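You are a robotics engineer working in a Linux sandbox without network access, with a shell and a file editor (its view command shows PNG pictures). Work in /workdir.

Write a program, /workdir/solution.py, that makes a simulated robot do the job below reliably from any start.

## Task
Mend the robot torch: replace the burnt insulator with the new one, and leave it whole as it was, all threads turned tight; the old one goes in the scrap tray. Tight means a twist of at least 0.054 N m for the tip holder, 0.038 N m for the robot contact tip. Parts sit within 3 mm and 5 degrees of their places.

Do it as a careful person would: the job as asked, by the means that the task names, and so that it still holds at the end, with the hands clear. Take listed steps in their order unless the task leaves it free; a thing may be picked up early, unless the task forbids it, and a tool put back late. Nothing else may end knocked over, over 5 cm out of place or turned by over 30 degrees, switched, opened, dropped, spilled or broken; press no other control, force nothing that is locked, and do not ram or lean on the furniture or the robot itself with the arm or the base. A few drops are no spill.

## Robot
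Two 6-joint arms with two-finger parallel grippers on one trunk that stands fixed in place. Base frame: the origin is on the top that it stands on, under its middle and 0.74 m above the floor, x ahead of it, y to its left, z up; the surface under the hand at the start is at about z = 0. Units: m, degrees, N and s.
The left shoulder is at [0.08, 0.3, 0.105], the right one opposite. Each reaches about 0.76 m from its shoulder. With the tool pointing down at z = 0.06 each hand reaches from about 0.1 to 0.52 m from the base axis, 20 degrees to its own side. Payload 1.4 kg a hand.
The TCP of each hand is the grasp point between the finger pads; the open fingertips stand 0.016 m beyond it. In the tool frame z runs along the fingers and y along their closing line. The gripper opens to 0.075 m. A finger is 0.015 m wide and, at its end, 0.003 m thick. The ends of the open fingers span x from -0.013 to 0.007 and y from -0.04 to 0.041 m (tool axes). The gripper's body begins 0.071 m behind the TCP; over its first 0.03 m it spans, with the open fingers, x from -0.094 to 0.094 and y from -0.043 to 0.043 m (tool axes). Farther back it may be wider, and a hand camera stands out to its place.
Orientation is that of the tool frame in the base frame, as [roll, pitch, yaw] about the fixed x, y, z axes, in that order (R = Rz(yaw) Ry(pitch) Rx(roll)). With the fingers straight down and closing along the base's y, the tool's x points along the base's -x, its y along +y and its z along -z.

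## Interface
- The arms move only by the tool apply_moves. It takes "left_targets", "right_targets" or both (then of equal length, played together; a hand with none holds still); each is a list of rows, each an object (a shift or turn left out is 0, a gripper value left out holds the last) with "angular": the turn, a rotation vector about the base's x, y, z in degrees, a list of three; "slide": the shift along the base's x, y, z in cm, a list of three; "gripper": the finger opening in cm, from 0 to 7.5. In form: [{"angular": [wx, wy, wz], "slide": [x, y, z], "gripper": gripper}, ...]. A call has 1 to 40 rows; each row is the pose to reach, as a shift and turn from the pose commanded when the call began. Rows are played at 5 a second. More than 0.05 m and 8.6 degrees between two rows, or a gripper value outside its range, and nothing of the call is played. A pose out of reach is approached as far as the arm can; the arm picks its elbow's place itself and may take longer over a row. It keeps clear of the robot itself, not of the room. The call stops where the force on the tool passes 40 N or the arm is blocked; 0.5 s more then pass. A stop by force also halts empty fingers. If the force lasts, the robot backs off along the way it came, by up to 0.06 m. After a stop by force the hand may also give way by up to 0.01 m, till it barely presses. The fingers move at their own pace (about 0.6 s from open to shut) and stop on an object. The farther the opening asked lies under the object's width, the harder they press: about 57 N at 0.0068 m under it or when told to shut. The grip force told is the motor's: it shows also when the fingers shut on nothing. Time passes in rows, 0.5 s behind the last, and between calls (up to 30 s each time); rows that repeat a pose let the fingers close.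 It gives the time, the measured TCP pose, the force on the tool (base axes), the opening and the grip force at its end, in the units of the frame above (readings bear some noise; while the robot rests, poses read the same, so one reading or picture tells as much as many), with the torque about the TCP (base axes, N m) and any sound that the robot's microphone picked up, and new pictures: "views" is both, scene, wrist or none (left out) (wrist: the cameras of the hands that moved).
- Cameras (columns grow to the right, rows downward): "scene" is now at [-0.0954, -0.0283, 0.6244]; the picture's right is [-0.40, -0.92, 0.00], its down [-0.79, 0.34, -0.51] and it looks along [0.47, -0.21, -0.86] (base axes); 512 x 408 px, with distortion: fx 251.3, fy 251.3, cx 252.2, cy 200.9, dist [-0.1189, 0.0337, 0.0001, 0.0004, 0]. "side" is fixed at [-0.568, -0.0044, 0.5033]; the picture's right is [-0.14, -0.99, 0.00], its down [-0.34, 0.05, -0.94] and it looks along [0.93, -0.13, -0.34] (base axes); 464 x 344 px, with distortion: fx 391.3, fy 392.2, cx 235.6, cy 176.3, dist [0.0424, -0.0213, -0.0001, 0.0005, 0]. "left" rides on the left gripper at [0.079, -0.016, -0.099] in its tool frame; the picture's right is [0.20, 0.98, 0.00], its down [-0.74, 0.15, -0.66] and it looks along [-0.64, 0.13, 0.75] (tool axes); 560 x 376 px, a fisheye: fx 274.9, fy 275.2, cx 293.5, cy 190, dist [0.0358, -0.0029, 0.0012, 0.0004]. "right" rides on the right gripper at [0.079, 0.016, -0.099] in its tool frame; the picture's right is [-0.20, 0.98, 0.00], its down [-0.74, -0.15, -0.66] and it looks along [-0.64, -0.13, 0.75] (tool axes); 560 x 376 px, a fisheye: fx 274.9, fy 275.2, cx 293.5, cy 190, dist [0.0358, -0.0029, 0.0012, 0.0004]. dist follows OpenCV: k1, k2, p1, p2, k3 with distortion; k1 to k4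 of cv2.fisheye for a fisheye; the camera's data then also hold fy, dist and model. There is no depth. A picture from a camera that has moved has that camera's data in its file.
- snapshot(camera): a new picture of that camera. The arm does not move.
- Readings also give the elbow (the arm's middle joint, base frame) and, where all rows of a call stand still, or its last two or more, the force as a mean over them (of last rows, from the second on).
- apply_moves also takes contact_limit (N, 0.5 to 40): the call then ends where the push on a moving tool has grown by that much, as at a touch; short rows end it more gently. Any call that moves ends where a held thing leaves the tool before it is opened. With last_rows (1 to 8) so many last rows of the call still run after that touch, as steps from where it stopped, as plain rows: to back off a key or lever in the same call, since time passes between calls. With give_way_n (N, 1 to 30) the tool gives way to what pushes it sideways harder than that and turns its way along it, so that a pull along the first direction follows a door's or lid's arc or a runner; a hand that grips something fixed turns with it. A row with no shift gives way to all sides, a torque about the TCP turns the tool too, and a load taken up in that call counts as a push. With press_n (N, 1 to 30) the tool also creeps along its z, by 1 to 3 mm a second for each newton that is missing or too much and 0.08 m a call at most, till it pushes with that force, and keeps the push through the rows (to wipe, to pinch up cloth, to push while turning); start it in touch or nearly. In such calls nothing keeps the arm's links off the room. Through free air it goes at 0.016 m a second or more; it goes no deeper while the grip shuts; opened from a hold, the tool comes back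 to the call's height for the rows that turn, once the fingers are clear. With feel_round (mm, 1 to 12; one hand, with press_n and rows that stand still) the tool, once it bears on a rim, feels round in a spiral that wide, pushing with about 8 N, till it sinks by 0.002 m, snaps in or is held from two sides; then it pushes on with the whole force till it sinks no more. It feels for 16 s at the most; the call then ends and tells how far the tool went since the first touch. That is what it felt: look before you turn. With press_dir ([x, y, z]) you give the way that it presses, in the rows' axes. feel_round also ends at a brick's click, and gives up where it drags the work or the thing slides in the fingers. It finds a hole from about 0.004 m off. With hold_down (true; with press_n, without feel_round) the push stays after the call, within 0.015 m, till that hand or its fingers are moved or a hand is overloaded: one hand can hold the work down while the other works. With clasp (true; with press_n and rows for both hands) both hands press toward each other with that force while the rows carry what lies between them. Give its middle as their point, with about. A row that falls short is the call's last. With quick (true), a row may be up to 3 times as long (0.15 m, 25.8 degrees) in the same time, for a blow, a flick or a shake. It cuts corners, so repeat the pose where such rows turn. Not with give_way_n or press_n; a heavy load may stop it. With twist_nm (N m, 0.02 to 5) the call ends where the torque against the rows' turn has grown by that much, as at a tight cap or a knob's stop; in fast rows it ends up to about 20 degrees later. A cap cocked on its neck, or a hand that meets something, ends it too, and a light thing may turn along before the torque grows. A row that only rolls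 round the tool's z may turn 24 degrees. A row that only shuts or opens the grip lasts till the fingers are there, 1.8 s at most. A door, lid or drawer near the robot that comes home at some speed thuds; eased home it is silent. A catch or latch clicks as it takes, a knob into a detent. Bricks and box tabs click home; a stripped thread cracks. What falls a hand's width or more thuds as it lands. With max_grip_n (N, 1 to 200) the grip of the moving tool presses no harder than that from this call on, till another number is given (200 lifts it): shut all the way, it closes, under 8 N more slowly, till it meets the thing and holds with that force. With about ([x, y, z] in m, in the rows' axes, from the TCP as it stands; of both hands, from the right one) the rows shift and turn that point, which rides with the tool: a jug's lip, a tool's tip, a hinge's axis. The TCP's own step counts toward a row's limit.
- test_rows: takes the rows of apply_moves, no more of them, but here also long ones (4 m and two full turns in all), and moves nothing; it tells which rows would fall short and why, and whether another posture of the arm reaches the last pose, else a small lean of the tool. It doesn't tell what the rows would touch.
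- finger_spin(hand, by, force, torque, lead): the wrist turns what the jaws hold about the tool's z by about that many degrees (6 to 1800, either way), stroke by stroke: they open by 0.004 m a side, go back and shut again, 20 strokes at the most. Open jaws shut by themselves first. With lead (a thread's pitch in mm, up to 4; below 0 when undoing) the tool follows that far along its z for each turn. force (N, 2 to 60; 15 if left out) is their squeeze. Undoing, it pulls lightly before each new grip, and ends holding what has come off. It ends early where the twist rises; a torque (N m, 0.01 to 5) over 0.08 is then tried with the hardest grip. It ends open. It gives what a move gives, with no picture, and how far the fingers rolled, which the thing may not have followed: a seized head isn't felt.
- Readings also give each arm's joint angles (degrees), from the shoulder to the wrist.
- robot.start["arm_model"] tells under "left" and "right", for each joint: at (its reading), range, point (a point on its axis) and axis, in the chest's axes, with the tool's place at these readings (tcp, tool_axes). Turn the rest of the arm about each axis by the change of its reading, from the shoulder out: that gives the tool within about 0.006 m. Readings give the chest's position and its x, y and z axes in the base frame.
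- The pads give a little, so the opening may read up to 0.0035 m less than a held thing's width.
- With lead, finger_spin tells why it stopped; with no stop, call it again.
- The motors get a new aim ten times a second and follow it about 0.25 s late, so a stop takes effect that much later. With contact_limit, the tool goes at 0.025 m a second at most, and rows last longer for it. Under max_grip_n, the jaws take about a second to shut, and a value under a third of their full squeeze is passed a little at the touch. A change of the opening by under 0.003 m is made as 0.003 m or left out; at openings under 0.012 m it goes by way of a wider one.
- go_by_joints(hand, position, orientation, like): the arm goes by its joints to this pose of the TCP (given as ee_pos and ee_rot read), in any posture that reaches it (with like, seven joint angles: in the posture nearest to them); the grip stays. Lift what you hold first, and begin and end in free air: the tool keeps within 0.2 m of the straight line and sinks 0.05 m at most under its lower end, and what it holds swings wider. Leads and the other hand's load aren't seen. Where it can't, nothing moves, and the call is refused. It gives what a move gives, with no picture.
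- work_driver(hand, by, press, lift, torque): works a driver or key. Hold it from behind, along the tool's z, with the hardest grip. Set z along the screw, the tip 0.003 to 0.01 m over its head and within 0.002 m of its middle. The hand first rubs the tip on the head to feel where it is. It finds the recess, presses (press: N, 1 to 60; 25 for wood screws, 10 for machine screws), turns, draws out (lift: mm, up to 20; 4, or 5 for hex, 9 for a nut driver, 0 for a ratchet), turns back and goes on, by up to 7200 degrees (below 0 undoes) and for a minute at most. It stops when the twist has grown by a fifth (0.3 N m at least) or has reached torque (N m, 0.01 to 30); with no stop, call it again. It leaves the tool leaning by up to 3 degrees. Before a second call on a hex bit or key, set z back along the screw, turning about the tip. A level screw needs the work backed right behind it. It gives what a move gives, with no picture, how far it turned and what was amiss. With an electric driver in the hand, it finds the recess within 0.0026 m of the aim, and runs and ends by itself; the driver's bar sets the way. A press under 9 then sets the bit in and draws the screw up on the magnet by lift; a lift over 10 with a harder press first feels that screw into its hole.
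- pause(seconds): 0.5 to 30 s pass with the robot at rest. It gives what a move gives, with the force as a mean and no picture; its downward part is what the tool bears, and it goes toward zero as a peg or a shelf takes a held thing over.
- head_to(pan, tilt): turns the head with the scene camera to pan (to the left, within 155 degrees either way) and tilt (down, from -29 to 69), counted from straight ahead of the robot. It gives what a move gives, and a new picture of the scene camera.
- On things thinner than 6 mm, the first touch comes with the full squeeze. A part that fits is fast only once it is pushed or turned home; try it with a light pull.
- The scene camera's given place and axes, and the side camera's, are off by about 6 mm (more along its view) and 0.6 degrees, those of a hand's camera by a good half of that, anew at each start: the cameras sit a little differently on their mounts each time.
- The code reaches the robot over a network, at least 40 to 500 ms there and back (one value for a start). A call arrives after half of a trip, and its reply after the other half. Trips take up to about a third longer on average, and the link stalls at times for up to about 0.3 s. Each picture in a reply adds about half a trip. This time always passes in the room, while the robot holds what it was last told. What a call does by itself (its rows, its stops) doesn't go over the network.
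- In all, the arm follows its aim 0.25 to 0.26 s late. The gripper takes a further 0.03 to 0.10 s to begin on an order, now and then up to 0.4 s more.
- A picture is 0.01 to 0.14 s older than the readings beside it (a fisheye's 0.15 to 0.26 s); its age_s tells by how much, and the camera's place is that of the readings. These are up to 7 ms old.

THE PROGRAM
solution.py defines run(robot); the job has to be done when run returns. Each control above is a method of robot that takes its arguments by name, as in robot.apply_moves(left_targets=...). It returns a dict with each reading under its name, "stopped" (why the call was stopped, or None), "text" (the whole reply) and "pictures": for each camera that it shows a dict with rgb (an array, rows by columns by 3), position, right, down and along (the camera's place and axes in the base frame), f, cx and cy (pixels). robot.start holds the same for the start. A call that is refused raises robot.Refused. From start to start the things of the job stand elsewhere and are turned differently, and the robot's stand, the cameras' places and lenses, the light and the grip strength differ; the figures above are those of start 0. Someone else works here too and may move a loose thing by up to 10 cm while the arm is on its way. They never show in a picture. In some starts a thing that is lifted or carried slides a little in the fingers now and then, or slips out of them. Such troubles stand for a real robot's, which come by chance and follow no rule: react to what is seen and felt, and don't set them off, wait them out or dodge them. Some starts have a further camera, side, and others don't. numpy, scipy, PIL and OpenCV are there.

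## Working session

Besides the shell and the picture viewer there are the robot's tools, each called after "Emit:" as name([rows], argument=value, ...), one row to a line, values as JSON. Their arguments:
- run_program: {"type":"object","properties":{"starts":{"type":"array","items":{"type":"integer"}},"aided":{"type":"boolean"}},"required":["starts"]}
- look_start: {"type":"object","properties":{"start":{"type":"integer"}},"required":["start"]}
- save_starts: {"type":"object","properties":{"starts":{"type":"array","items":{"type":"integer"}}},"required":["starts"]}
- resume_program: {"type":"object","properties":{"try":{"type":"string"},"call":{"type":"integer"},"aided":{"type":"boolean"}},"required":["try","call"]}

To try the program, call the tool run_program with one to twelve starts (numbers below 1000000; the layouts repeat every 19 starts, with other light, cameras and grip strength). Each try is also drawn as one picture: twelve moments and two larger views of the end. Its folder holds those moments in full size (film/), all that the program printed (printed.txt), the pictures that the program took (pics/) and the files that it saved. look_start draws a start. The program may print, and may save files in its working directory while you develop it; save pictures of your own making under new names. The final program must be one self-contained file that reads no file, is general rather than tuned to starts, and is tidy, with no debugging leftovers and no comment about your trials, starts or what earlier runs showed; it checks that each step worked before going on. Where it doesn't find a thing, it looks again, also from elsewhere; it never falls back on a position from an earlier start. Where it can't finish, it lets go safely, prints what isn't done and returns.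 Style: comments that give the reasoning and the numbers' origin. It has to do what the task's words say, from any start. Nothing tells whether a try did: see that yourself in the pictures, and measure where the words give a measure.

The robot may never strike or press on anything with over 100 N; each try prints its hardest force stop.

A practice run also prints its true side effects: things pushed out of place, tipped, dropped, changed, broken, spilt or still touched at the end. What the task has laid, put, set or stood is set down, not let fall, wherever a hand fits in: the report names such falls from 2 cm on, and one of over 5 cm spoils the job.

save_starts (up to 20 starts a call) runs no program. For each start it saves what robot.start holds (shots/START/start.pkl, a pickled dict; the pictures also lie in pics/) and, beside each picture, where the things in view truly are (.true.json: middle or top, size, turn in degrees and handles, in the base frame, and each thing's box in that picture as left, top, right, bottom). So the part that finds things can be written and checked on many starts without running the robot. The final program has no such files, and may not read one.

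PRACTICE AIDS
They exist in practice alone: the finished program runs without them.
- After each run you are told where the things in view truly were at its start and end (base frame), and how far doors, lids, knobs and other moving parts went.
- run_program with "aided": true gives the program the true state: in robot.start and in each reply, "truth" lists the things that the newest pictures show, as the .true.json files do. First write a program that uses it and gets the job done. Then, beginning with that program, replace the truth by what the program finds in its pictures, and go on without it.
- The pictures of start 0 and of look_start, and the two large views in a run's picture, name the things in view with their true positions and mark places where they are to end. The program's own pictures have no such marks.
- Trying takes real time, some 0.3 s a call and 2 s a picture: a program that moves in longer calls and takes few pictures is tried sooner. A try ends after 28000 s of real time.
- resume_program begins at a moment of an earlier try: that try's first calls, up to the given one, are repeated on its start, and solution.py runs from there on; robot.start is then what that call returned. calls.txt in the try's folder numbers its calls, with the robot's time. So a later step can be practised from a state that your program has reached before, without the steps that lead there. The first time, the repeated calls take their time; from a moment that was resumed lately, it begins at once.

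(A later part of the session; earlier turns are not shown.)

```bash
            z = self.height_on_torch(part, self.look_at(at_height(self.torch, part.seat + part.height + 0.01), 0.045))
            if z is not None:
                self.note(part, at_height(self.torch, z))
                return []
        tried = []
        for point in itertools.chain([middle], (p for view in self.look_around(middle) for p in self.leads(view, part, middle))):
            if sum(beside(point, other) < 0.03 for other in tried) < 2 and len(tried) < 16:
                tried.append(point)
                views = self.inspect(part, point, floor)
                if views is not None:
                    return views
        raise Trouble(f"the {part.name} was not found")

    def height_on_torch(self, part, view):
        """The height of a part's foot on the torch's axis, as a picture shows it; None if it isn't there."""
        if view is None:
            return None
        foot = best_place(view, part, at_height(self.torch, part.seat), np.arange(-3, 24, 0.5)[:, None] * MM * UP)[1]
        foot, _, share = refit([view], part, foot, UP, (0.4, 0.4, 3))
        return foot[2] if share > 0.35 else None

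    def sits(self, part, rest):
        """Whether a part on the torch is down to its rest; in doubt, a second look from aside decides.

        Pictures of well seated parts read from 1 mm low to 2.7 mm high; a nozzle short of its catch is 5 mm high.
        """
        z = self.height_on_torch(part, self.look())
        if z is None or z > rest + 3.3 * MM:
            z = self.height_on_torch(part, self.look_at(at_height(self.torch, rest + part.height), 0.035, 45, ("torch",)))
        if z is None:
            self.note(part, self.torch)
            raise Astray(f"the {part.name} is not on the torch")
        self.note(part, at_height(self.torch, z if z > rest + 3.3 * MM else rest))
        return z <= rest + 3.3 * MM

    # ------------------------------------------------------------ taking

    def check_grip(self):
        if self.hold is not None and self.hand.width < 0.4 * self.hold.part.across:
            part, below = self.hold.part, at_height(self.held_foot(), 0.0)
            self.hold = None
            self.note(part, below)
            raise Astray(f"the {part.name} left the fingers")

    def check_hold(self):
        """Look at the part in the fingers. If it has slid, all that was planned for it is void. Returns the picture."""
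        view, before = self.look(), self.hold
        self.check_grip()
        self.hold = before.as_seen(view)
        if self.hold is not before:
            raise Astray(f"the {before.part.name} has slid in the fingers")
        return view

    def held_foot(self):
        p, R = self.hand.pose()
        return p + R @ self.hold.foot

    def delivers(self, hold):
        """Whether the arm, with this hold, reaches high enough over the torch or far enough over the tray."""
        goal = at_height(self.torch, hold.part.over + 0.012)
        if hold.part is BURNT:
            goal = at_height(self.tray + 0.02 * heading(self.outward(self.tray)), 0.055)
        return self.hand.reaches(*hold.pose(goal, self.outward(goal)))

    def standing_grasp(self, part, to_carry):
        """The tool's pose on an upright part: clear of its neighbours and, if it can be, fit to deliver the part."""
        foot, options = self.feet[part], []
        ignore = ("torch",) if self.on_torch(part) else (part, DIFFUSER) if part is HOLDER else (part,)
        rise = part.over + 0.008 - foot[2] if self.on_torch(part) and to_carry else 0.02
        for lean in (6, 10, 14, 18, 24, 31, 38, -5, -15, -23, -31):
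            hold = Hold.planned(part, lean)
            merit, yaw = self.best_yaw(hold, foot, rise, ignore)
            # A hold that can't deliver costs a detour by a free place, which is still better than a tight squeeze.
            detour = 0.017 * (to_carry and not self.delivers(hold))
            options.append((merit - 1e-4 * abs(lean) - detour, hold.pose(foot, yaw)))
        return max(options, key=lambda option: option[0])

    def lying_grasp(self, part):
        """The tool's pose across a lying part, leant so that a quarter turn of the wrist can stand the part up."""
        foot, axis, options = self.feet[part], self.axes[part], []
        if part.height < 2 * part.radius:
            ends = [(foot, axis), (foot + axis * part.height, -axis)]  # a ring stands on either end
        else:
            ends = [(foot, axis)]
        for (end, along), about, lean in itertools.product(ends, (0, 180), range(-40, 41, 5)):
            R = tool_axes(bearing(axis) + about, lean)
            # The fingertips reach past the axis, but stay 1 mm above the ground.
            past = min(4 * MM, part.across / 2 - MM - Hold.CORNER * abs(np.sin(np.radians(lean))))
            p = foot + axis * part.lying_pinch - past * UP - R @ Hold.PINCH
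            if self.hand.reaches(np.array([p, p + 0.025 * UP]), R):
                hold = Hold(part, R.T @ (end - p), R.T @ along)
                room = min(self.clearance(p, R, part.across + self.SPREAD, (part,)), 0.01)
                options.append((room - 1.5e-4 * hold.tilt - 5e-5 * abs(hold.lean) * (hold.tilt < 45), (p, R), end, along))
        merit, pose, end, along = max(options, key=lambda option: option[0], default=(-np.inf, None, foot, axis))
        self.note(part, end, along)
        return merit, pose

    def reach_for(self, part, views=(), to_carry=True):
        """Bring the open fingers round a part. A last picture from just above it, with `views`, sets the aim."""
        hand = self.hand
        merit, pose = self.standing_grasp(part, to_carry) if self.stands(part) else self.lying_grasp(part)
        if merit == -np.inf:
            raise Trouble(f"the {part.name} is out of the arm's reach")
        (p, R), foot, axis = pose, self.feet[part], self.axes[part]
        self.travel(p + 0.015 * UP, R, opening=part.across + self.SPREAD)
        if views:
            view = self.look()
            if self.stands(part):
                sightings = [(v, sight([v], part, foot, 4 * MM)) for v in (*views, view)]
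                there = sightings[-1][1] is not None
                new = intersect([s for s in sightings if s[1] is not None], foot[2]) if there else foot, UP
            else:
                guess = best_place(view, part, foot, square_of_shifts(4 * MM, 0.7 * MM), axis)[1]
                *new, share = refit([view], part, guess, axis, (2, 2, 0.6), 2)
                there = share > 0.35
            if not there:
                raise Astray(f"the {part.name} has been moved")
            self.note(part, *new)
            p = p + new[0] - foot + (new[1] - axis) * part.lying_pinch
        if hand.move(p, R, 0.005, contact_limit=10) and hand.pose()[0][2] > p[2] + 3 * MM:
            self.step_back(0.015)
            raise Astray(f"the fingers met something on their way to the {part.name}")
        hand.settle(p, R, Hold.PINCH, 0.7 * MM)

    def close_on(self, part):
        """Shut the fingers on a part, and work out its place in them from where the arm has come to rest."""
        hand = self.hand
        hand.grip(0.0, part.squeeze)
        if not -3.5 * MM < hand.width - part.across < 2 * MM:
            hand.grip(max(hand.width, part.across) + self.SPREAD)
            raise Astray(f"the fingers did not close on the {part.name}")
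        p, R = hand.pose()
        # The fingers centre the part between them.
        foot, axis = R.T @ (self.feet[part] - p) * [1, 0, 1], unit(R.T @ self.axes[part] * [1, 0, 1])
        self.hold = Hold(part, foot, axis, self.stands(part))
        self.note(part, None)

    def bring(self, foot, yaw, step=0.004, **options):
        """Move the held part's foot to a point. Returns how far above it the foot has stayed."""
        R = self.hand.leant(*self.hold.pose(foot, yaw))
        self.hand.move(foot - R @ self.hold.foot, R, step, **options)
        self.check_grip()
        return self.held_foot()[2] - foot[2]

    def take(self, part, views):
        """Grip a part and lift it clear of what it rests on."""
        if part is HOLDER and self.screwed:
            self.unscrew()
        self.reach_for(part, views)
        foot, on_torch, yaw = self.feet[part], self.on_torch(part), self.hand.yaw()
        self.close_on(part)
        if on_torch:
            # The arm is about 1 N/mm stiff. The nozzle's catch lets go at 17 N; all else is loose, or held by 2 N.
            pull = 0.035 if part is NOZZLE else 0.01
            if self.bring(foot + pull * UP, yaw, free=False) < -0.6 * pull:
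                self.bring(foot, yaw, free=False)
                self.let_go(foot)
                self.screwed |= part is HOLDER
                raise Astray(f"the {part.name} did not come off")
            self.bring(at_height(foot, max(part.over + 0.007, foot[2] + pull)), yaw, 0.007, free=False)
        else:
            self.step_back(0.022)
        self.check_hold()

    # ------------------------------------------------------------ leaving

    def let_go(self, foot):
        hold, self.hold = self.hold, None
        self.hand.grip(hold.part.across + self.SPREAD)
        self.note(hold.part, foot, UP if hold.tilt < 45 else self.hand.pose()[1] @ hold.axis)

    def stand_down(self, spot, yaw):
        """Lower the held part till it bears on something (the arm stays behind its aim), and let go of it."""
        rest = spot + self.hold.part.radius * np.sin(np.radians(self.hold.tilt)) * UP
        self.bring(rest + 5 * MM * UP, yaw, 0.005)
        self.check_hold()
        for depth in np.arange(2, 21, 3) * MM:
            if self.bring(rest - depth * UP, yaw, 0.002, free=False) > 1.5 * MM:
                break
        self.let_go(at_height(self.held_foot(), spot[2] if self.hold.tilt < 45 else rest[2]))

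    def free_spot(self):
        """A bare place and a yaw to stand the held part, near the torch but out of the way of all later moves."""
        hold, base = self.hold, self.hand.chain.foot
        grid = np.array([base + r * heading(self.outward(self.torch) + a)
                         for r in np.arange(0.17, 0.37, 0.012) for a in np.arange(-75, 76, 3)])
        others = [self.tray, self.torch, np.zeros(3)] + [f for part, f in self.feet.items() if not self.on_torch(part)]
        # The hand reaches 0.11 m out from what it holds; 5 cm of bare table is room for the fingers.
        bare = self.room.gaps(grid)
        merit = np.minimum(beside(grid, others), 0.135) + 2 * np.minimum(bare, 0.05) - 0.1 * beside(grid, self.torch)
        if hold.tilt > 0:
            merit -= np.abs(beside(grid, base) - 0.24)  # here the wrist can lean both ways for another try
        tried = [np.zeros(3)]
        for k in np.argsort(-merit):
            if bare[k] > 0.03 and beside(grid[k], tried) > 0.015:
                tried.append(grid[k])
                room, yaw = self.best_yaw(hold, grid[k], 0.04, ())
                if hold.part is DIFFUSER:
                    room = min(room, self.best_yaw(Hold.planned(HOLDER, 6), grid[k] + self.NEST * UP, 0.03, ())[0])
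                if room > 0.006:
                    return grid[k], yaw
        raise Trouble(f"there is no free place for the {hold.part.name}")

    def park(self):
        """Stand the held part on the table."""
        part = self.hold.part
        spot, yaw = self.free_spot()
        # Short of the place, the camera sees past the part whether it is still bare.
        self.travel(*self.hold.pose(spot + 0.04 * UP - 0.025 * heading(yaw), yaw))
        self.room.add_views([self.check_hold()])
        if self.room.gaps(spot[None])[0] < 0.025:
            raise Astray(f"the place for the {part.name} is taken")
        self.bring(spot + 0.025 * UP, yaw, 0.015)
        self.stand_down(spot, yaw)
        self.check_standing(part, 0.0)

    def check_standing(self, part, z):
        self.step_back(0.025)
        foot = sight([self.look()], part, at_height(self.feet[part], z), 8 * MM)
        if foot is None:
            raise Astray(f"the {part.name} is not standing")
        self.note(part, at_height(foot, z))

    def insert(self, axis, mouth, rest, yaw):
        """Feed the held part over or into an edge at height `mouth`, and press it down to `rest` with a few newtons.

        Where it lands on the edge, it is lifted and tried again, at places that spiral out like a
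        sunflower's seeds. The soft arm gives outward as it presses, so they start 0.8 mm inward.
        """
        for attempt in range(16):
            spot = axis - 0.8 * MM * heading(yaw) + 0.65 * MM * np.sqrt(attempt) * heading(yaw + 42.5 + 137.5 * attempt)
            above = at_height(spot, mouth + 3 * MM)
            self.bring(above, yaw, 0.005, free=not attempt)
            if attempt % 3 == 1:
                self.check_hold()
            self.hand.settle(*self.hold.pose(above, yaw), self.hold.foot)
            if self.bring(at_height(spot, mouth - 5.5 * MM), yaw, 0.0015, free=False) < 3 * MM:
                break
        else:
            self.hold.sound = False
            raise Astray(f"the {self.hold.part.name} did not go in")
        axis = (axis + self.held_foot()) / 2
        for press in (2.5 * MM, 6 * MM):
            if self.bring(at_height(axis, rest - press), yaw, free=False) < press + 0.7 * MM:
                break
        self.ease_off(yaw)

    def ease_off(self, yaw):
        """Take the push off the held part, so that the arm doesn't spring when the fingers open, and let go."""
        foot = self.held_foot()
        self.bring(foot - 1.5 * MM * UP, yaw, 0.01, free=False)
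        self.let_go(foot)

    def nest(self):
        """Stand the held holder in the parked diffuser, whose bore takes its thread with 2 mm to spare."""
        self.locate(DIFFUSER)
        foot = self.feet[DIFFUSER]
        room, yaw = self.best_yaw(self.hold, foot + self.NEST * UP, 0.03, (DIFFUSER,))
        if room < 0 or self.hold.tilt > 0 or not self.stands(DIFFUSER):
            return self.park()  # it can just stand by itself
        mouth = foot[2] + DIFFUSER.height
        self.travel(*self.hold.pose(at_height(foot, mouth + 0.014), yaw))
        self.check_hold()
        self.insert(foot, mouth, foot[2] + self.NEST, yaw)
        self.check_standing(HOLDER, foot[2] + self.NEST)

    def put_aside(self):
        return self.nest() if self.hold.part is HOLDER else self.park()

    def put_on(self):
        """Put the held part on the torch; the holder comes to rest on its thread."""
        part = self.hold.part
        rest = part.seat + (self.FREE if part is HOLDER else 0.0)
        yaw = self.best_yaw(self.hold, at_height(self.torch, rest), part.over + 0.008 - rest, ("torch",))[1]
        self.travel(*self.hold.pose(at_height(self.torch, part.over + 0.009), yaw))
        self.check_hold()
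        if part.over > part.mouth:
            above = at_height(self.torch, part.over + 0.004)
            self.bring(above, yaw)
            self.hand.settle(*self.hold.pose(above, yaw), self.hold.foot, 1.2 * MM)
        self.insert(self.torch, part.mouth, rest, yaw)
        self.note(part, at_height(self.torch, max(self.feet[part][2], rest)))
        for _ in range(3 if part is NOZZLE else 1):
            if part is NOZZLE:
                self.push_nozzle()
            self.step_back(0.02)
            if self.sits(part, rest):
                return
        raise Astray(f"the {part.name} is not down on its seat")

    def push_nozzle(self):
        """Grip the nozzle anew, with the fingers upright so that it doesn't jam, and push it through its catch."""
        self.reach_for(NOZZLE, to_carry=False)
        yaw = self.hand.yaw()
        self.close_on(NOZZLE)
        # It snaps in when the aim lies 17 to 24 mm below it, at about 15 N.
        for press in np.array([10, 17, 24, 30]) * MM:
            high = self.bring(at_height(self.torch, NOZZLE.seat - press), yaw, free=False) - press
            if high < 0.7 * MM and press > 0.02:
                break
        self.ease_off(yaw)
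        self.note(NOZZLE, at_height(self.torch, NOZZLE.seat))

    def find_tray(self):
        """The middle of the tray's floor, from a close picture."""
        places = itertools.chain([self.tray], (p for view in self.look_around(self.tray)
                                               for p in blobs(view, "yellow", 0.012, TRAY_AREA)))
        for place in itertools.islice(places, 8):
            for _ in range(3):
                view = self.look_at(at_height(place, 0.01), 0.12)
                if view is None:
                    break
                yellow = looked_up(view, colours(view)["yellow"], self.room.cells + 0.012 * UP).astype(np.uint8)
                depth = distance_transform_edt(cv2.morphologyEx(yellow, cv2.MORPH_CLOSE, np.ones((5, 5)))) * Room.CELL
                if depth.max() < 0.015:
                    break
                middle = self.room.cells[depth > 0.8 * depth.max()].mean(0)
                shift, place = beside(middle, place), middle
                if depth.max() > 0.032 and shift < 0.04:
                    self.room.add_views([view])
                    return at_height(place, TRAY_FLOOR)
        raise Trouble("the tray was not found")

    def scrap(self):
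        """Set the burnt insulator down in the middle of the tray."""
        self.tray = self.find_tray()
        # The map counts the tray as solid, so the hand's room is judged with the part on its rim.
        merit, yaw = self.best_yaw(self.hold, self.tray + 0.03 * UP, 0.017, ())
        if merit == -np.inf:
            raise Astray("the tray is out of reach with this hold")
        self.travel(*self.hold.pose(self.tray + 0.045 * UP, yaw))
        if not in_tray(self.check_hold(), self.tray):
            raise Astray("the tray has been moved")
        self.stand_down(self.tray, yaw)
        self.check_standing(BURNT, TRAY_FLOOR)

    # ------------------------------------------------------------ the threads

    def arc(self, hold, z0, z1, yaw0, yaw1):
        """Joint angles that turn the hand about the torch's axis, with the held foot going from z0 to z1."""
        f = np.linspace(0, 1, int(abs(yaw1 - yaw0) / 7.5) + 2)[1:]
        poses = [hold.pose(at_height(self.torch, z0 + k * (z1 - z0)), yaw0 + k * (yaw1 - yaw0)) for k in f]
        path = self.hand.joints_for(*(np.array(a) for a in zip(*poses)), margin=0.0)
        if not np.isfinite(path).all():
            raise Trouble("the wrist cannot turn that far")
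        return path

    def present_yaw(self):
        out = self.outward(self.torch)
        return out + wrap(self.hand.yaw() - out)

    def straddle(self, hold, z, yaw):
        """Bring the open fingers down round the holder on the torch."""
        p, R = hold.pose(at_height(self.torch, z), yaw)
        self.travel(p + 0.015 * UP, R, opening=HEXAGON + self.SPREAD)
        self.hand.move(p, R, 0.005, contact_limit=10)

    def regrip(self, hold, z, yaw, squeeze):
        """Open just clear of the hexagon's corners, turn to a yaw, and shut again."""
        if self.hand.width < HEXAGON + 6 * MM:
            self.hand.grip(HEXAGON + 10 * MM)
        self.hand.follow(self.arc(hold, z, z, self.present_yaw(), yaw))
        self.hand.grip(0.0, squeeze)
        if not 0.01 < self.hand.width < 0.021:
            raise Trouble("the fingers did not close on the tip holder")

    def stroke_ends(self):
        """Two yaws on the flats, half a turn apart, about the arm's own direction."""
        low = self.outward(self.torch) - 120
        low += (self.flats - low) % 60
        return low, low + 180

    def unscrew(self):
        """Turn the holder out of its thread, tip and all: three turns, and half a one to spare."""
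        hand, z, out = self.hand, self.feet[HOLDER][2], self.outward(self.torch)
        self.straddle(ON_HEXAGON, z, out + 20)
        # The fingers shut 2 mm further on the flats than on the corners; three light grips tell where the flats are.
        wave = 0.0
        for yaw in out + np.array([20, 0, -20]):
            self.regrip(ON_HEXAGON, z, yaw, 8)
            wave -= hand.width * np.exp(6j * np.radians(yaw))
        self.flats = np.degrees(np.angle(wave)) / 6
        low, high = self.stroke_ends()
        for _ in range(7):
            self.regrip(ON_HEXAGON, z, low, 25)
            z0, z = z, min(z + self.PITCH / 2, HOLDER.seat + self.FREE)
            hand.follow(self.arc(ON_HEXAGON, z0, z, low, high), free=False)
        hand.grip(HEXAGON + self.SPREAD)
        self.screwed = False
        self.note(HOLDER, at_height(self.torch, z))

    def twist(self, hold, z, lag, most):
        """Turn clockwise in small steps till the wrist stays `lag` degrees behind its aim. Returns whether it did.

        The wrist's angle is a far finer gauge than its torque reading: 0.14 N m a degree beyond 0.45 of friction.
        """
        hand, start = self.hand, self.present_yaw()
        for yaw in np.arange(start - 3, start - most, -3):
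            q = self.arc(hold, z, z, yaw, yaw)[-1]
            hand.send([q + hand.sag + np.sign(q - hand.q) * Hand.FRICTION * [1, 1, 1, 1, 1, 0]] * 2)
            if abs(hand.aim[5] - hand.sag[5] - hand.q[5]) > lag:
                hand.follow([hand.q], free=False)
                return True
        return False

    def screw_in(self):
        """Put the held holder in and turn it home."""
        hand, z, turned, tight = self.hand, HOLDER.seat + self.FREE, 0.0, False
        self.put_on()
        self.screwed = True
        self.straddle(ON_HEXAGON, z, self.stroke_ends()[1])
        for _ in range(16):
            low, high = self.stroke_ends()
            self.regrip(ON_HEXAGON, z, high, 25)
            # The loose holder turns its flats to the fingers (they read 15.7 mm), unless these meet its corners (17.8).
            if hand.width > HEXAGON:
                self.flats += 30
                continue
            z0, z = z, max(z - self.PITCH / 2, HOLDER.seat)
            press = 2.5 * MM if turned < 300 else 0.0  # a light push makes the thread catch
            snug = hand.follow(self.arc(ON_HEXAGON, z0 - press, z - press, high, low), free=False, twist_nm=0.05)
            self.flats = self.present_yaw()
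            turned += high - self.flats
            if snug:
                # The last stretch takes 0.1 N m and ends at a hard stop. 2.3 degrees are 0.26 N m; twice that does no harm.
                self.regrip(ON_HEXAGON, z, self.stroke_ends()[1], 40)
                tight = self.twist(ON_HEXAGON, z, 2.3, 60)
                self.flats = self.present_yaw()
                if tight:
                    break
        hand.grip(HEXAGON + self.SPREAD)
        self.step_back(0.033)
        if not (self.sits(HOLDER, HOLDER.seat) and tight and turned > 700):
            raise Astray("the tip holder did not come tight on its seat")

    def tighten_tip(self):
        """The tip was never undone; a twist of about 0.09 N m on it makes sure that it is tight."""
        yaw = self.outward(self.torch) + 40
        self.straddle(ON_TIP, HOLDER.seat, yaw)
        for _ in range(8):
            self.regrip(ON_TIP, HOLDER.seat, yaw, 40)
            tight = self.twist(ON_TIP, HOLDER.seat, 1.1, 80)
            self.hand.grip(HEXAGON + self.SPREAD)
            if tight:
                return
        raise Trouble("the contact tip did not come tight")

    # ------------------------------------------------------------ the whole

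    def shift(self, part, leave):
        """Take a part and leave it somewhere. Whatever goes astray, the step goes on from how things then stand."""
        for _ in range(14):
            try:
                if self.hold is None:
                    views = [] if self.on_torch(part) else self.locate(part)
                    if part is BURNT and views and in_tray(views[-1], self.feet[part]):
                        return
                    if part is HOLDER and not self.stands(part):
                        # It will need the diffuser to stand in, and may have knocked that over.
                        self.locate(DIFFUSER)
                        if not self.stands(DIFFUSER):
                            self.shift(DIFFUSER, self.put_aside)
                            continue
                    self.take(part, views)
                if leave == self.put_aside or (self.delivers(self.hold) and (self.hold.sound or part is BURNT)):
                    return leave()
                self.put_aside()  # to take it anew with a better hold
            except Astray as trouble:
                print(f"Trying again: {trouble}.")
        raise Trouble(f"the {part.name} kept going astray")

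    def steps(self):
        return [("find the torch and the parts", self.survey),
                ("take off the nozzle", lambda: self.shift(NOZZLE, self.put_aside)),
                ("take off the diffuser", lambda: self.shift(DIFFUSER, self.put_aside)),
                ("unscrew the tip holder", lambda: self.shift(HOLDER, self.put_aside)),
                ("put the burnt insulator in the tray", lambda: self.shift(BURNT, self.scrap)),
                ("fit the new insulator", lambda: self.shift(FRESH, self.put_on)),
                ("screw in the tip holder", lambda: self.shift(HOLDER, self.screw_in)),
                ("tighten the contact tip", self.tighten_tip),
                ("fit the diffuser", lambda: self.shift(DIFFUSER, self.put_on)),
                ("push on the nozzle", lambda: self.shift(NOZZLE, self.put_on))]

    def withdraw(self):
        """Set down what the hand holds, and raise it clear."""
        for _ in range(3):
            if self.hold is not None:
                try:
                    self.put_aside()
                except Trouble as trouble:
                    print(f"While letting go: {trouble}.")
        if self.hand is not None and self.hold is None:
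            self.hand.grip(min(self.hand.width + self.SPREAD, 0.075))
            self.step_back(max(0.19 - self.hand.pose()[0][2], 0.0))


def run(robot):
    job = Job(robot)
    steps = job.steps()
    try:
        while steps:
            steps[0][1]()
            steps.pop(0)
        print("The torch is mended.")
    except (Trouble, robot.Refused) as trouble:
        print(f"Stopped: {trouble}. Not done: {'; '.join(name for name, _ in steps)}.")
    try:
        job.withdraw()
    except (Trouble, robot.Refused) as trouble:
        print(f"The hand could not be cleared: {trouble}.")
E
python3 - <<'E'
s=open('/workdir/dev/x.py').read()
a=s.index('def _looked('); b=s.index('def _surveyed(')
s=s[:a]+'''def _looked(h,v):
    v.n=h.robot.n; v.truth=h.robot.last.get('truth'); j=DEV.get('job'); v.stage=DEV.get('stage')
    v.held=None if j is None or j.hold is None else (j.hold.part.name,j.hold.lean,j.hold.foot.copy(),j.hold.axis.copy()); VIEWS.append(v)
_wrap(Hand,'look',_looked)
def at(j): return f"[{j.robot.n}|{j.hand.reply['t']:.0f}s]"
def tt(j,part):
    t=truth(j.robot.last,{'nozzle':'nozzle','diffuser':'diffuser'}.get(part.name,part.name))
    return '' if not t else f" *{t['centre']} y{t['yaw']} t{t['tilt']}"
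FITS=[]; _refit=refit
def refit(*a):
    r=_refit(*a); FITS.append(r); del FITS[:-40]; return r
_as=Hold.as_seen
def _as_seen(h,view):
    FITS.clear(); r=_as(h,view); j=DEV.get('job')
    def d(f): return f"d={(f[0]+f[1]*h.pinch-h.foot-h.axis*h.pinch)*1000} a={np.degrees(np.cross(h.axis,f[1]))[:2]} s={f[2]:.2f}"
    w=max(FITS[1:],key=lambda f:f[2],default=None)
    if j: log(f"  {at(j)} hold {h.part.name} {d(FITS[0])}"+(f" | wide {d(w)}" if w else '')+(' CHANGED' if r is not h else '')+tt(j,h.part))
    return r
Hold.as_seen=_as_seen
_wrap(Job,'height_on_torch',lambda j,r,part,view: log(f"  {at(j)} seat {part.name} dz={(FITS[-1][0][2]-part.seat)*1000:.1f} share {FITS[-1][2]:.2f}{tt(j,part)}"))
_wrap(Job,'inspect',lambda j,r,part,point,floor: log(f"  {at(j)} inspect {part.name} at {point*1000} -> "+(f"foot {j.feet[part]*1000} axis {j.axes[part]} share {max(f[2] for f in FITS[-7:]):.2f}" if r else 'no')+tt(j,part)))
_wrap(Job,'close_on',lambda j,r,part: log(f"  {at(j)} grip {part.name} w={j.hand.width*1000:.1f} lean {j.hold.lean:.1f} tilt {j.hold.tilt:.0f} yaw {wrap(j.hand.yaw()-j.outward(j.hand.pose()[0])):.0f} at {j.held_foot()*1000}"))
_wrap(Job,'let_go',lambda j,r,foot: log(f"  {at(j)} let go at {foot*1000} r={beside(foot,j.hand.chain.foot):.2f}"))
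_ins=Job.insert; _br=Job.bring; PECKS=[]
def _bring(j,foot,yaw,step=0.004,**o):
    r=_br(j,foot,yaw,step,**o)
    if step==0.0015: PECKS.append(np.r_[(turn(-UP*yaw)@(j.held_foot()-DEV['axis']))[:2],r]*1000)
    return r
def _insert(j,axis,mouth,rest,yaw):
    PECKS.clear(); DEV['axis']=axis; part=j.hold.part
    try: _ins(j,axis,mouth,rest,yaw)
    finally: log(f"  {at(j)} pecks {len(PECKS)}: "+' '.join('(%.1f %.1f %.1f)'%tuple(p) for p in PECKS)+(f" dz={(j.feet[part][2]-rest)*1000:.1f}" if part in j.feet else ''))
Job.bring=_bring; Job.insert=_insert
_wrap(Job,'twist',lambda j,r,hold,z,lag,most: log(f"  {at(j)} twist {r} lags",np.array([abs(e['aim'][5]-e['sag'][5]-e['q'][5]) for e in LOG[-8:]]).round(1)))
'''+s[b:]
open('/workdir/dev/x.py','w').write(s)
E
python3 dev/build.py dev/x.py; cat > dev/t30.py <<'E'
exec(open('/workdir/dev/show.py').read())
import glob
rows={}
for run in sorted(glob.glob('/workdir/runs/019_*')+glob.glob('/workdir/runs/018_*')):
    try: V=load_views(run+'/all.views')
    except Exception: continue
    for v in V:
        if not v.held or v.width<0.005: continue
        part=PARTS[v.held[0]]; hold=Hold(part,v.held[2],tool_axes(0,v.held[1]).T@UP)
        r=hold.as_seen(v); f=FITS[0]
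        if r is not hold: print(run[-12:],v.n,part.name,'w%.1f'%(v.width*1000),(r.foot+r.axis*hold.pinch-hold.foot-hold.axis*hold.pinch)*1000,np.degrees(np.cross(hold.axis,r.axis))[:2],'%.2f %.2f'%(f[2],max(g[2] for g in FITS)),r.sound)
        else: rows.setdefault(part.name,[]).append([norm(f[0]+f[1]*hold.pinch-hold.foot-hold.axis*hold.pinch)*1000,angle_between(f[1],hold.axis),f[2],max(g[2] for g in FITS)-f[2]])
for k,r in rows.items():
    r=np.array(r); print(k,len(r),'mean',r.mean(0),'max',r.max(0),'min share',r[:,2].min().round(2))
E
time python3 dev/t30.py
```

```text
diffuser 6 0.46 0.89
new 8 0.51 0.89
tip 6 0.70 0.84
nozzle 6 0.84 0.89
s/018_start1 34 nozzle w26.0 [-1.06 -0.04  0.57] [ 0.11 -5.51] 0.92 0.92 True
/018_start14 107 tip holder w15.8 [-0.67  0.08  1.22] [-0.23 -6.57] 0.49 0.81 True
/018_start14 109 tip holder w15.8 [ 2.75 -0.6   4.05] [1.04 0.17] 0.49 0.82 True
19_start1029 35 nozzle w26.0 [-0.11 -0.1   0.19] [ 0.13 -4.73] 0.91 0.91 True
9_start10450 210 diffuser w18.7 [-0.27 -0.11  2.75] [ 0.1  -2.44] 0.80 0.80 True
_start123457 168 tip holder w11.5 [-3.86 -0.09 25.06] [2.68 8.76] 0.23 0.67 False
_start123457 184 tip holder w11.5 [1.17 0.17 7.15] [-0.73 -3.45] 0.00 0.65 False
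_start123457 200 tip holder w11.5 [-0.41 -0.17 15.81] [1.27 5.82] 0.08 0.65 False
_start123457 216 tip holder w11.5 [-0.4   0.04  9.09] [-0.73 -2.73] 0.00 0.60 False
_start123457 232 tip holder w11.5 [-0.5   0.1   9.11] [-0.57 -2.94] 0.00 0.62 False
19_start2041 136 new insulator w18.9 [ 0.96 -0.08 -3.26] [-1.13  6.04] 0.48 0.76 True
9_start23456 34 nozzle w26.5 [ 5.48 -1.88 20.26] [ 5.86 -7.81] 0.42 0.93 False
19_start3307 162 tip holder w11.5 [-3.04  0.1  10.58] [-1.13 -7.55] 0.00 0.57 False
19_start3307 178 tip holder w11.7 [-2.29 -0.04 24.37] [ 1.12 20.42] 0.00 0.59 False
19_start3307 194 tip holder w11.7 [0.22 0.16 7.9 ] [-1.07 -3.04] 0.00 0.57 False
19_start3307 210 tip holder w11.7 [0.14 0.16 7.86] [-0.93 -3.16] 0.00 0.64 False
19_start3307 226 tip holder w11.7 [0.19 0.17 7.83] [-1.13 -3.03] 0.00 0.57 False
19_start3307 242 tip holder w11.7 [-6.2   0.17  9.29] [-1.42 -9.3 ] 0.00 0.64 False
19_start3307 244 tip holder w11.5 [-25.02   0.35  13.39] [ -1.21 -35.84] 0.00 0.76 False
19_start7013 97 tip holder w10.9 [-3.38 -0.23 25.81] [ 0.17 20.68] 0.00 0.62 False
19_start7013 99 tip holder w10.9 [-1.5  -0.32 24.75] [ 0.67 23.39] 0.00 0.60 False
19_start7013 101 tip holder w10.9 [-0.09  0.19 26.04] [-0.49 29.14] 0.00 0.71 False
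nozzle 37 mean [0.61 1.06 0.88 0.  ] max [1.6  4.2  0.92 0.  ] min share 0.79
diffuser 38 mean [0.88 1.93 0.8  0.01] max [1.47 2.72 0.88 0.1 ] min share 0.62
tip holder 77 mean [0.73 0.87 0.77 0.02] max [2.02 1.43 0.83 0.26] min share 0.57
burnt insulator 42 mean [0.96 1.92 0.63 0.09] max [1.74 4.12 0.86 0.19] min share 0.4
new insulator 20 mean [0.78 1.81 0.75 0.03] max [1.54 3.08 0.87 0.17] min share 0.61
real	0m41.572s
user	0m39.735s
sys	0m0.912s
```

```bash
cd /workdir; ls; wc -l src/*.py dev/x.py; cat dev/build.py
```

```text
dev
inv.py
mont.py
pics
runs
shots
solution.py
src
src_019
start0
   228 src/a_geom.py
   158 src/b_hand.py
   188 src/c_calib.py
   126 src/d_shape.py
   280 src/e_room.py
    66 src/f_hold.py
   767 src/g_job.py
   109 dev/x.py
  1922 total
import sys,glob
src=''.join(open(f).read() for f in sorted(glob.glob('/workdir/src/*.py')))
open('/workdir/dev/core.py','w').write(src)
for e in sys.argv[1:]: src+='\n'+open(e).read()
open('/workdir/solution.py','w').write(src)
```

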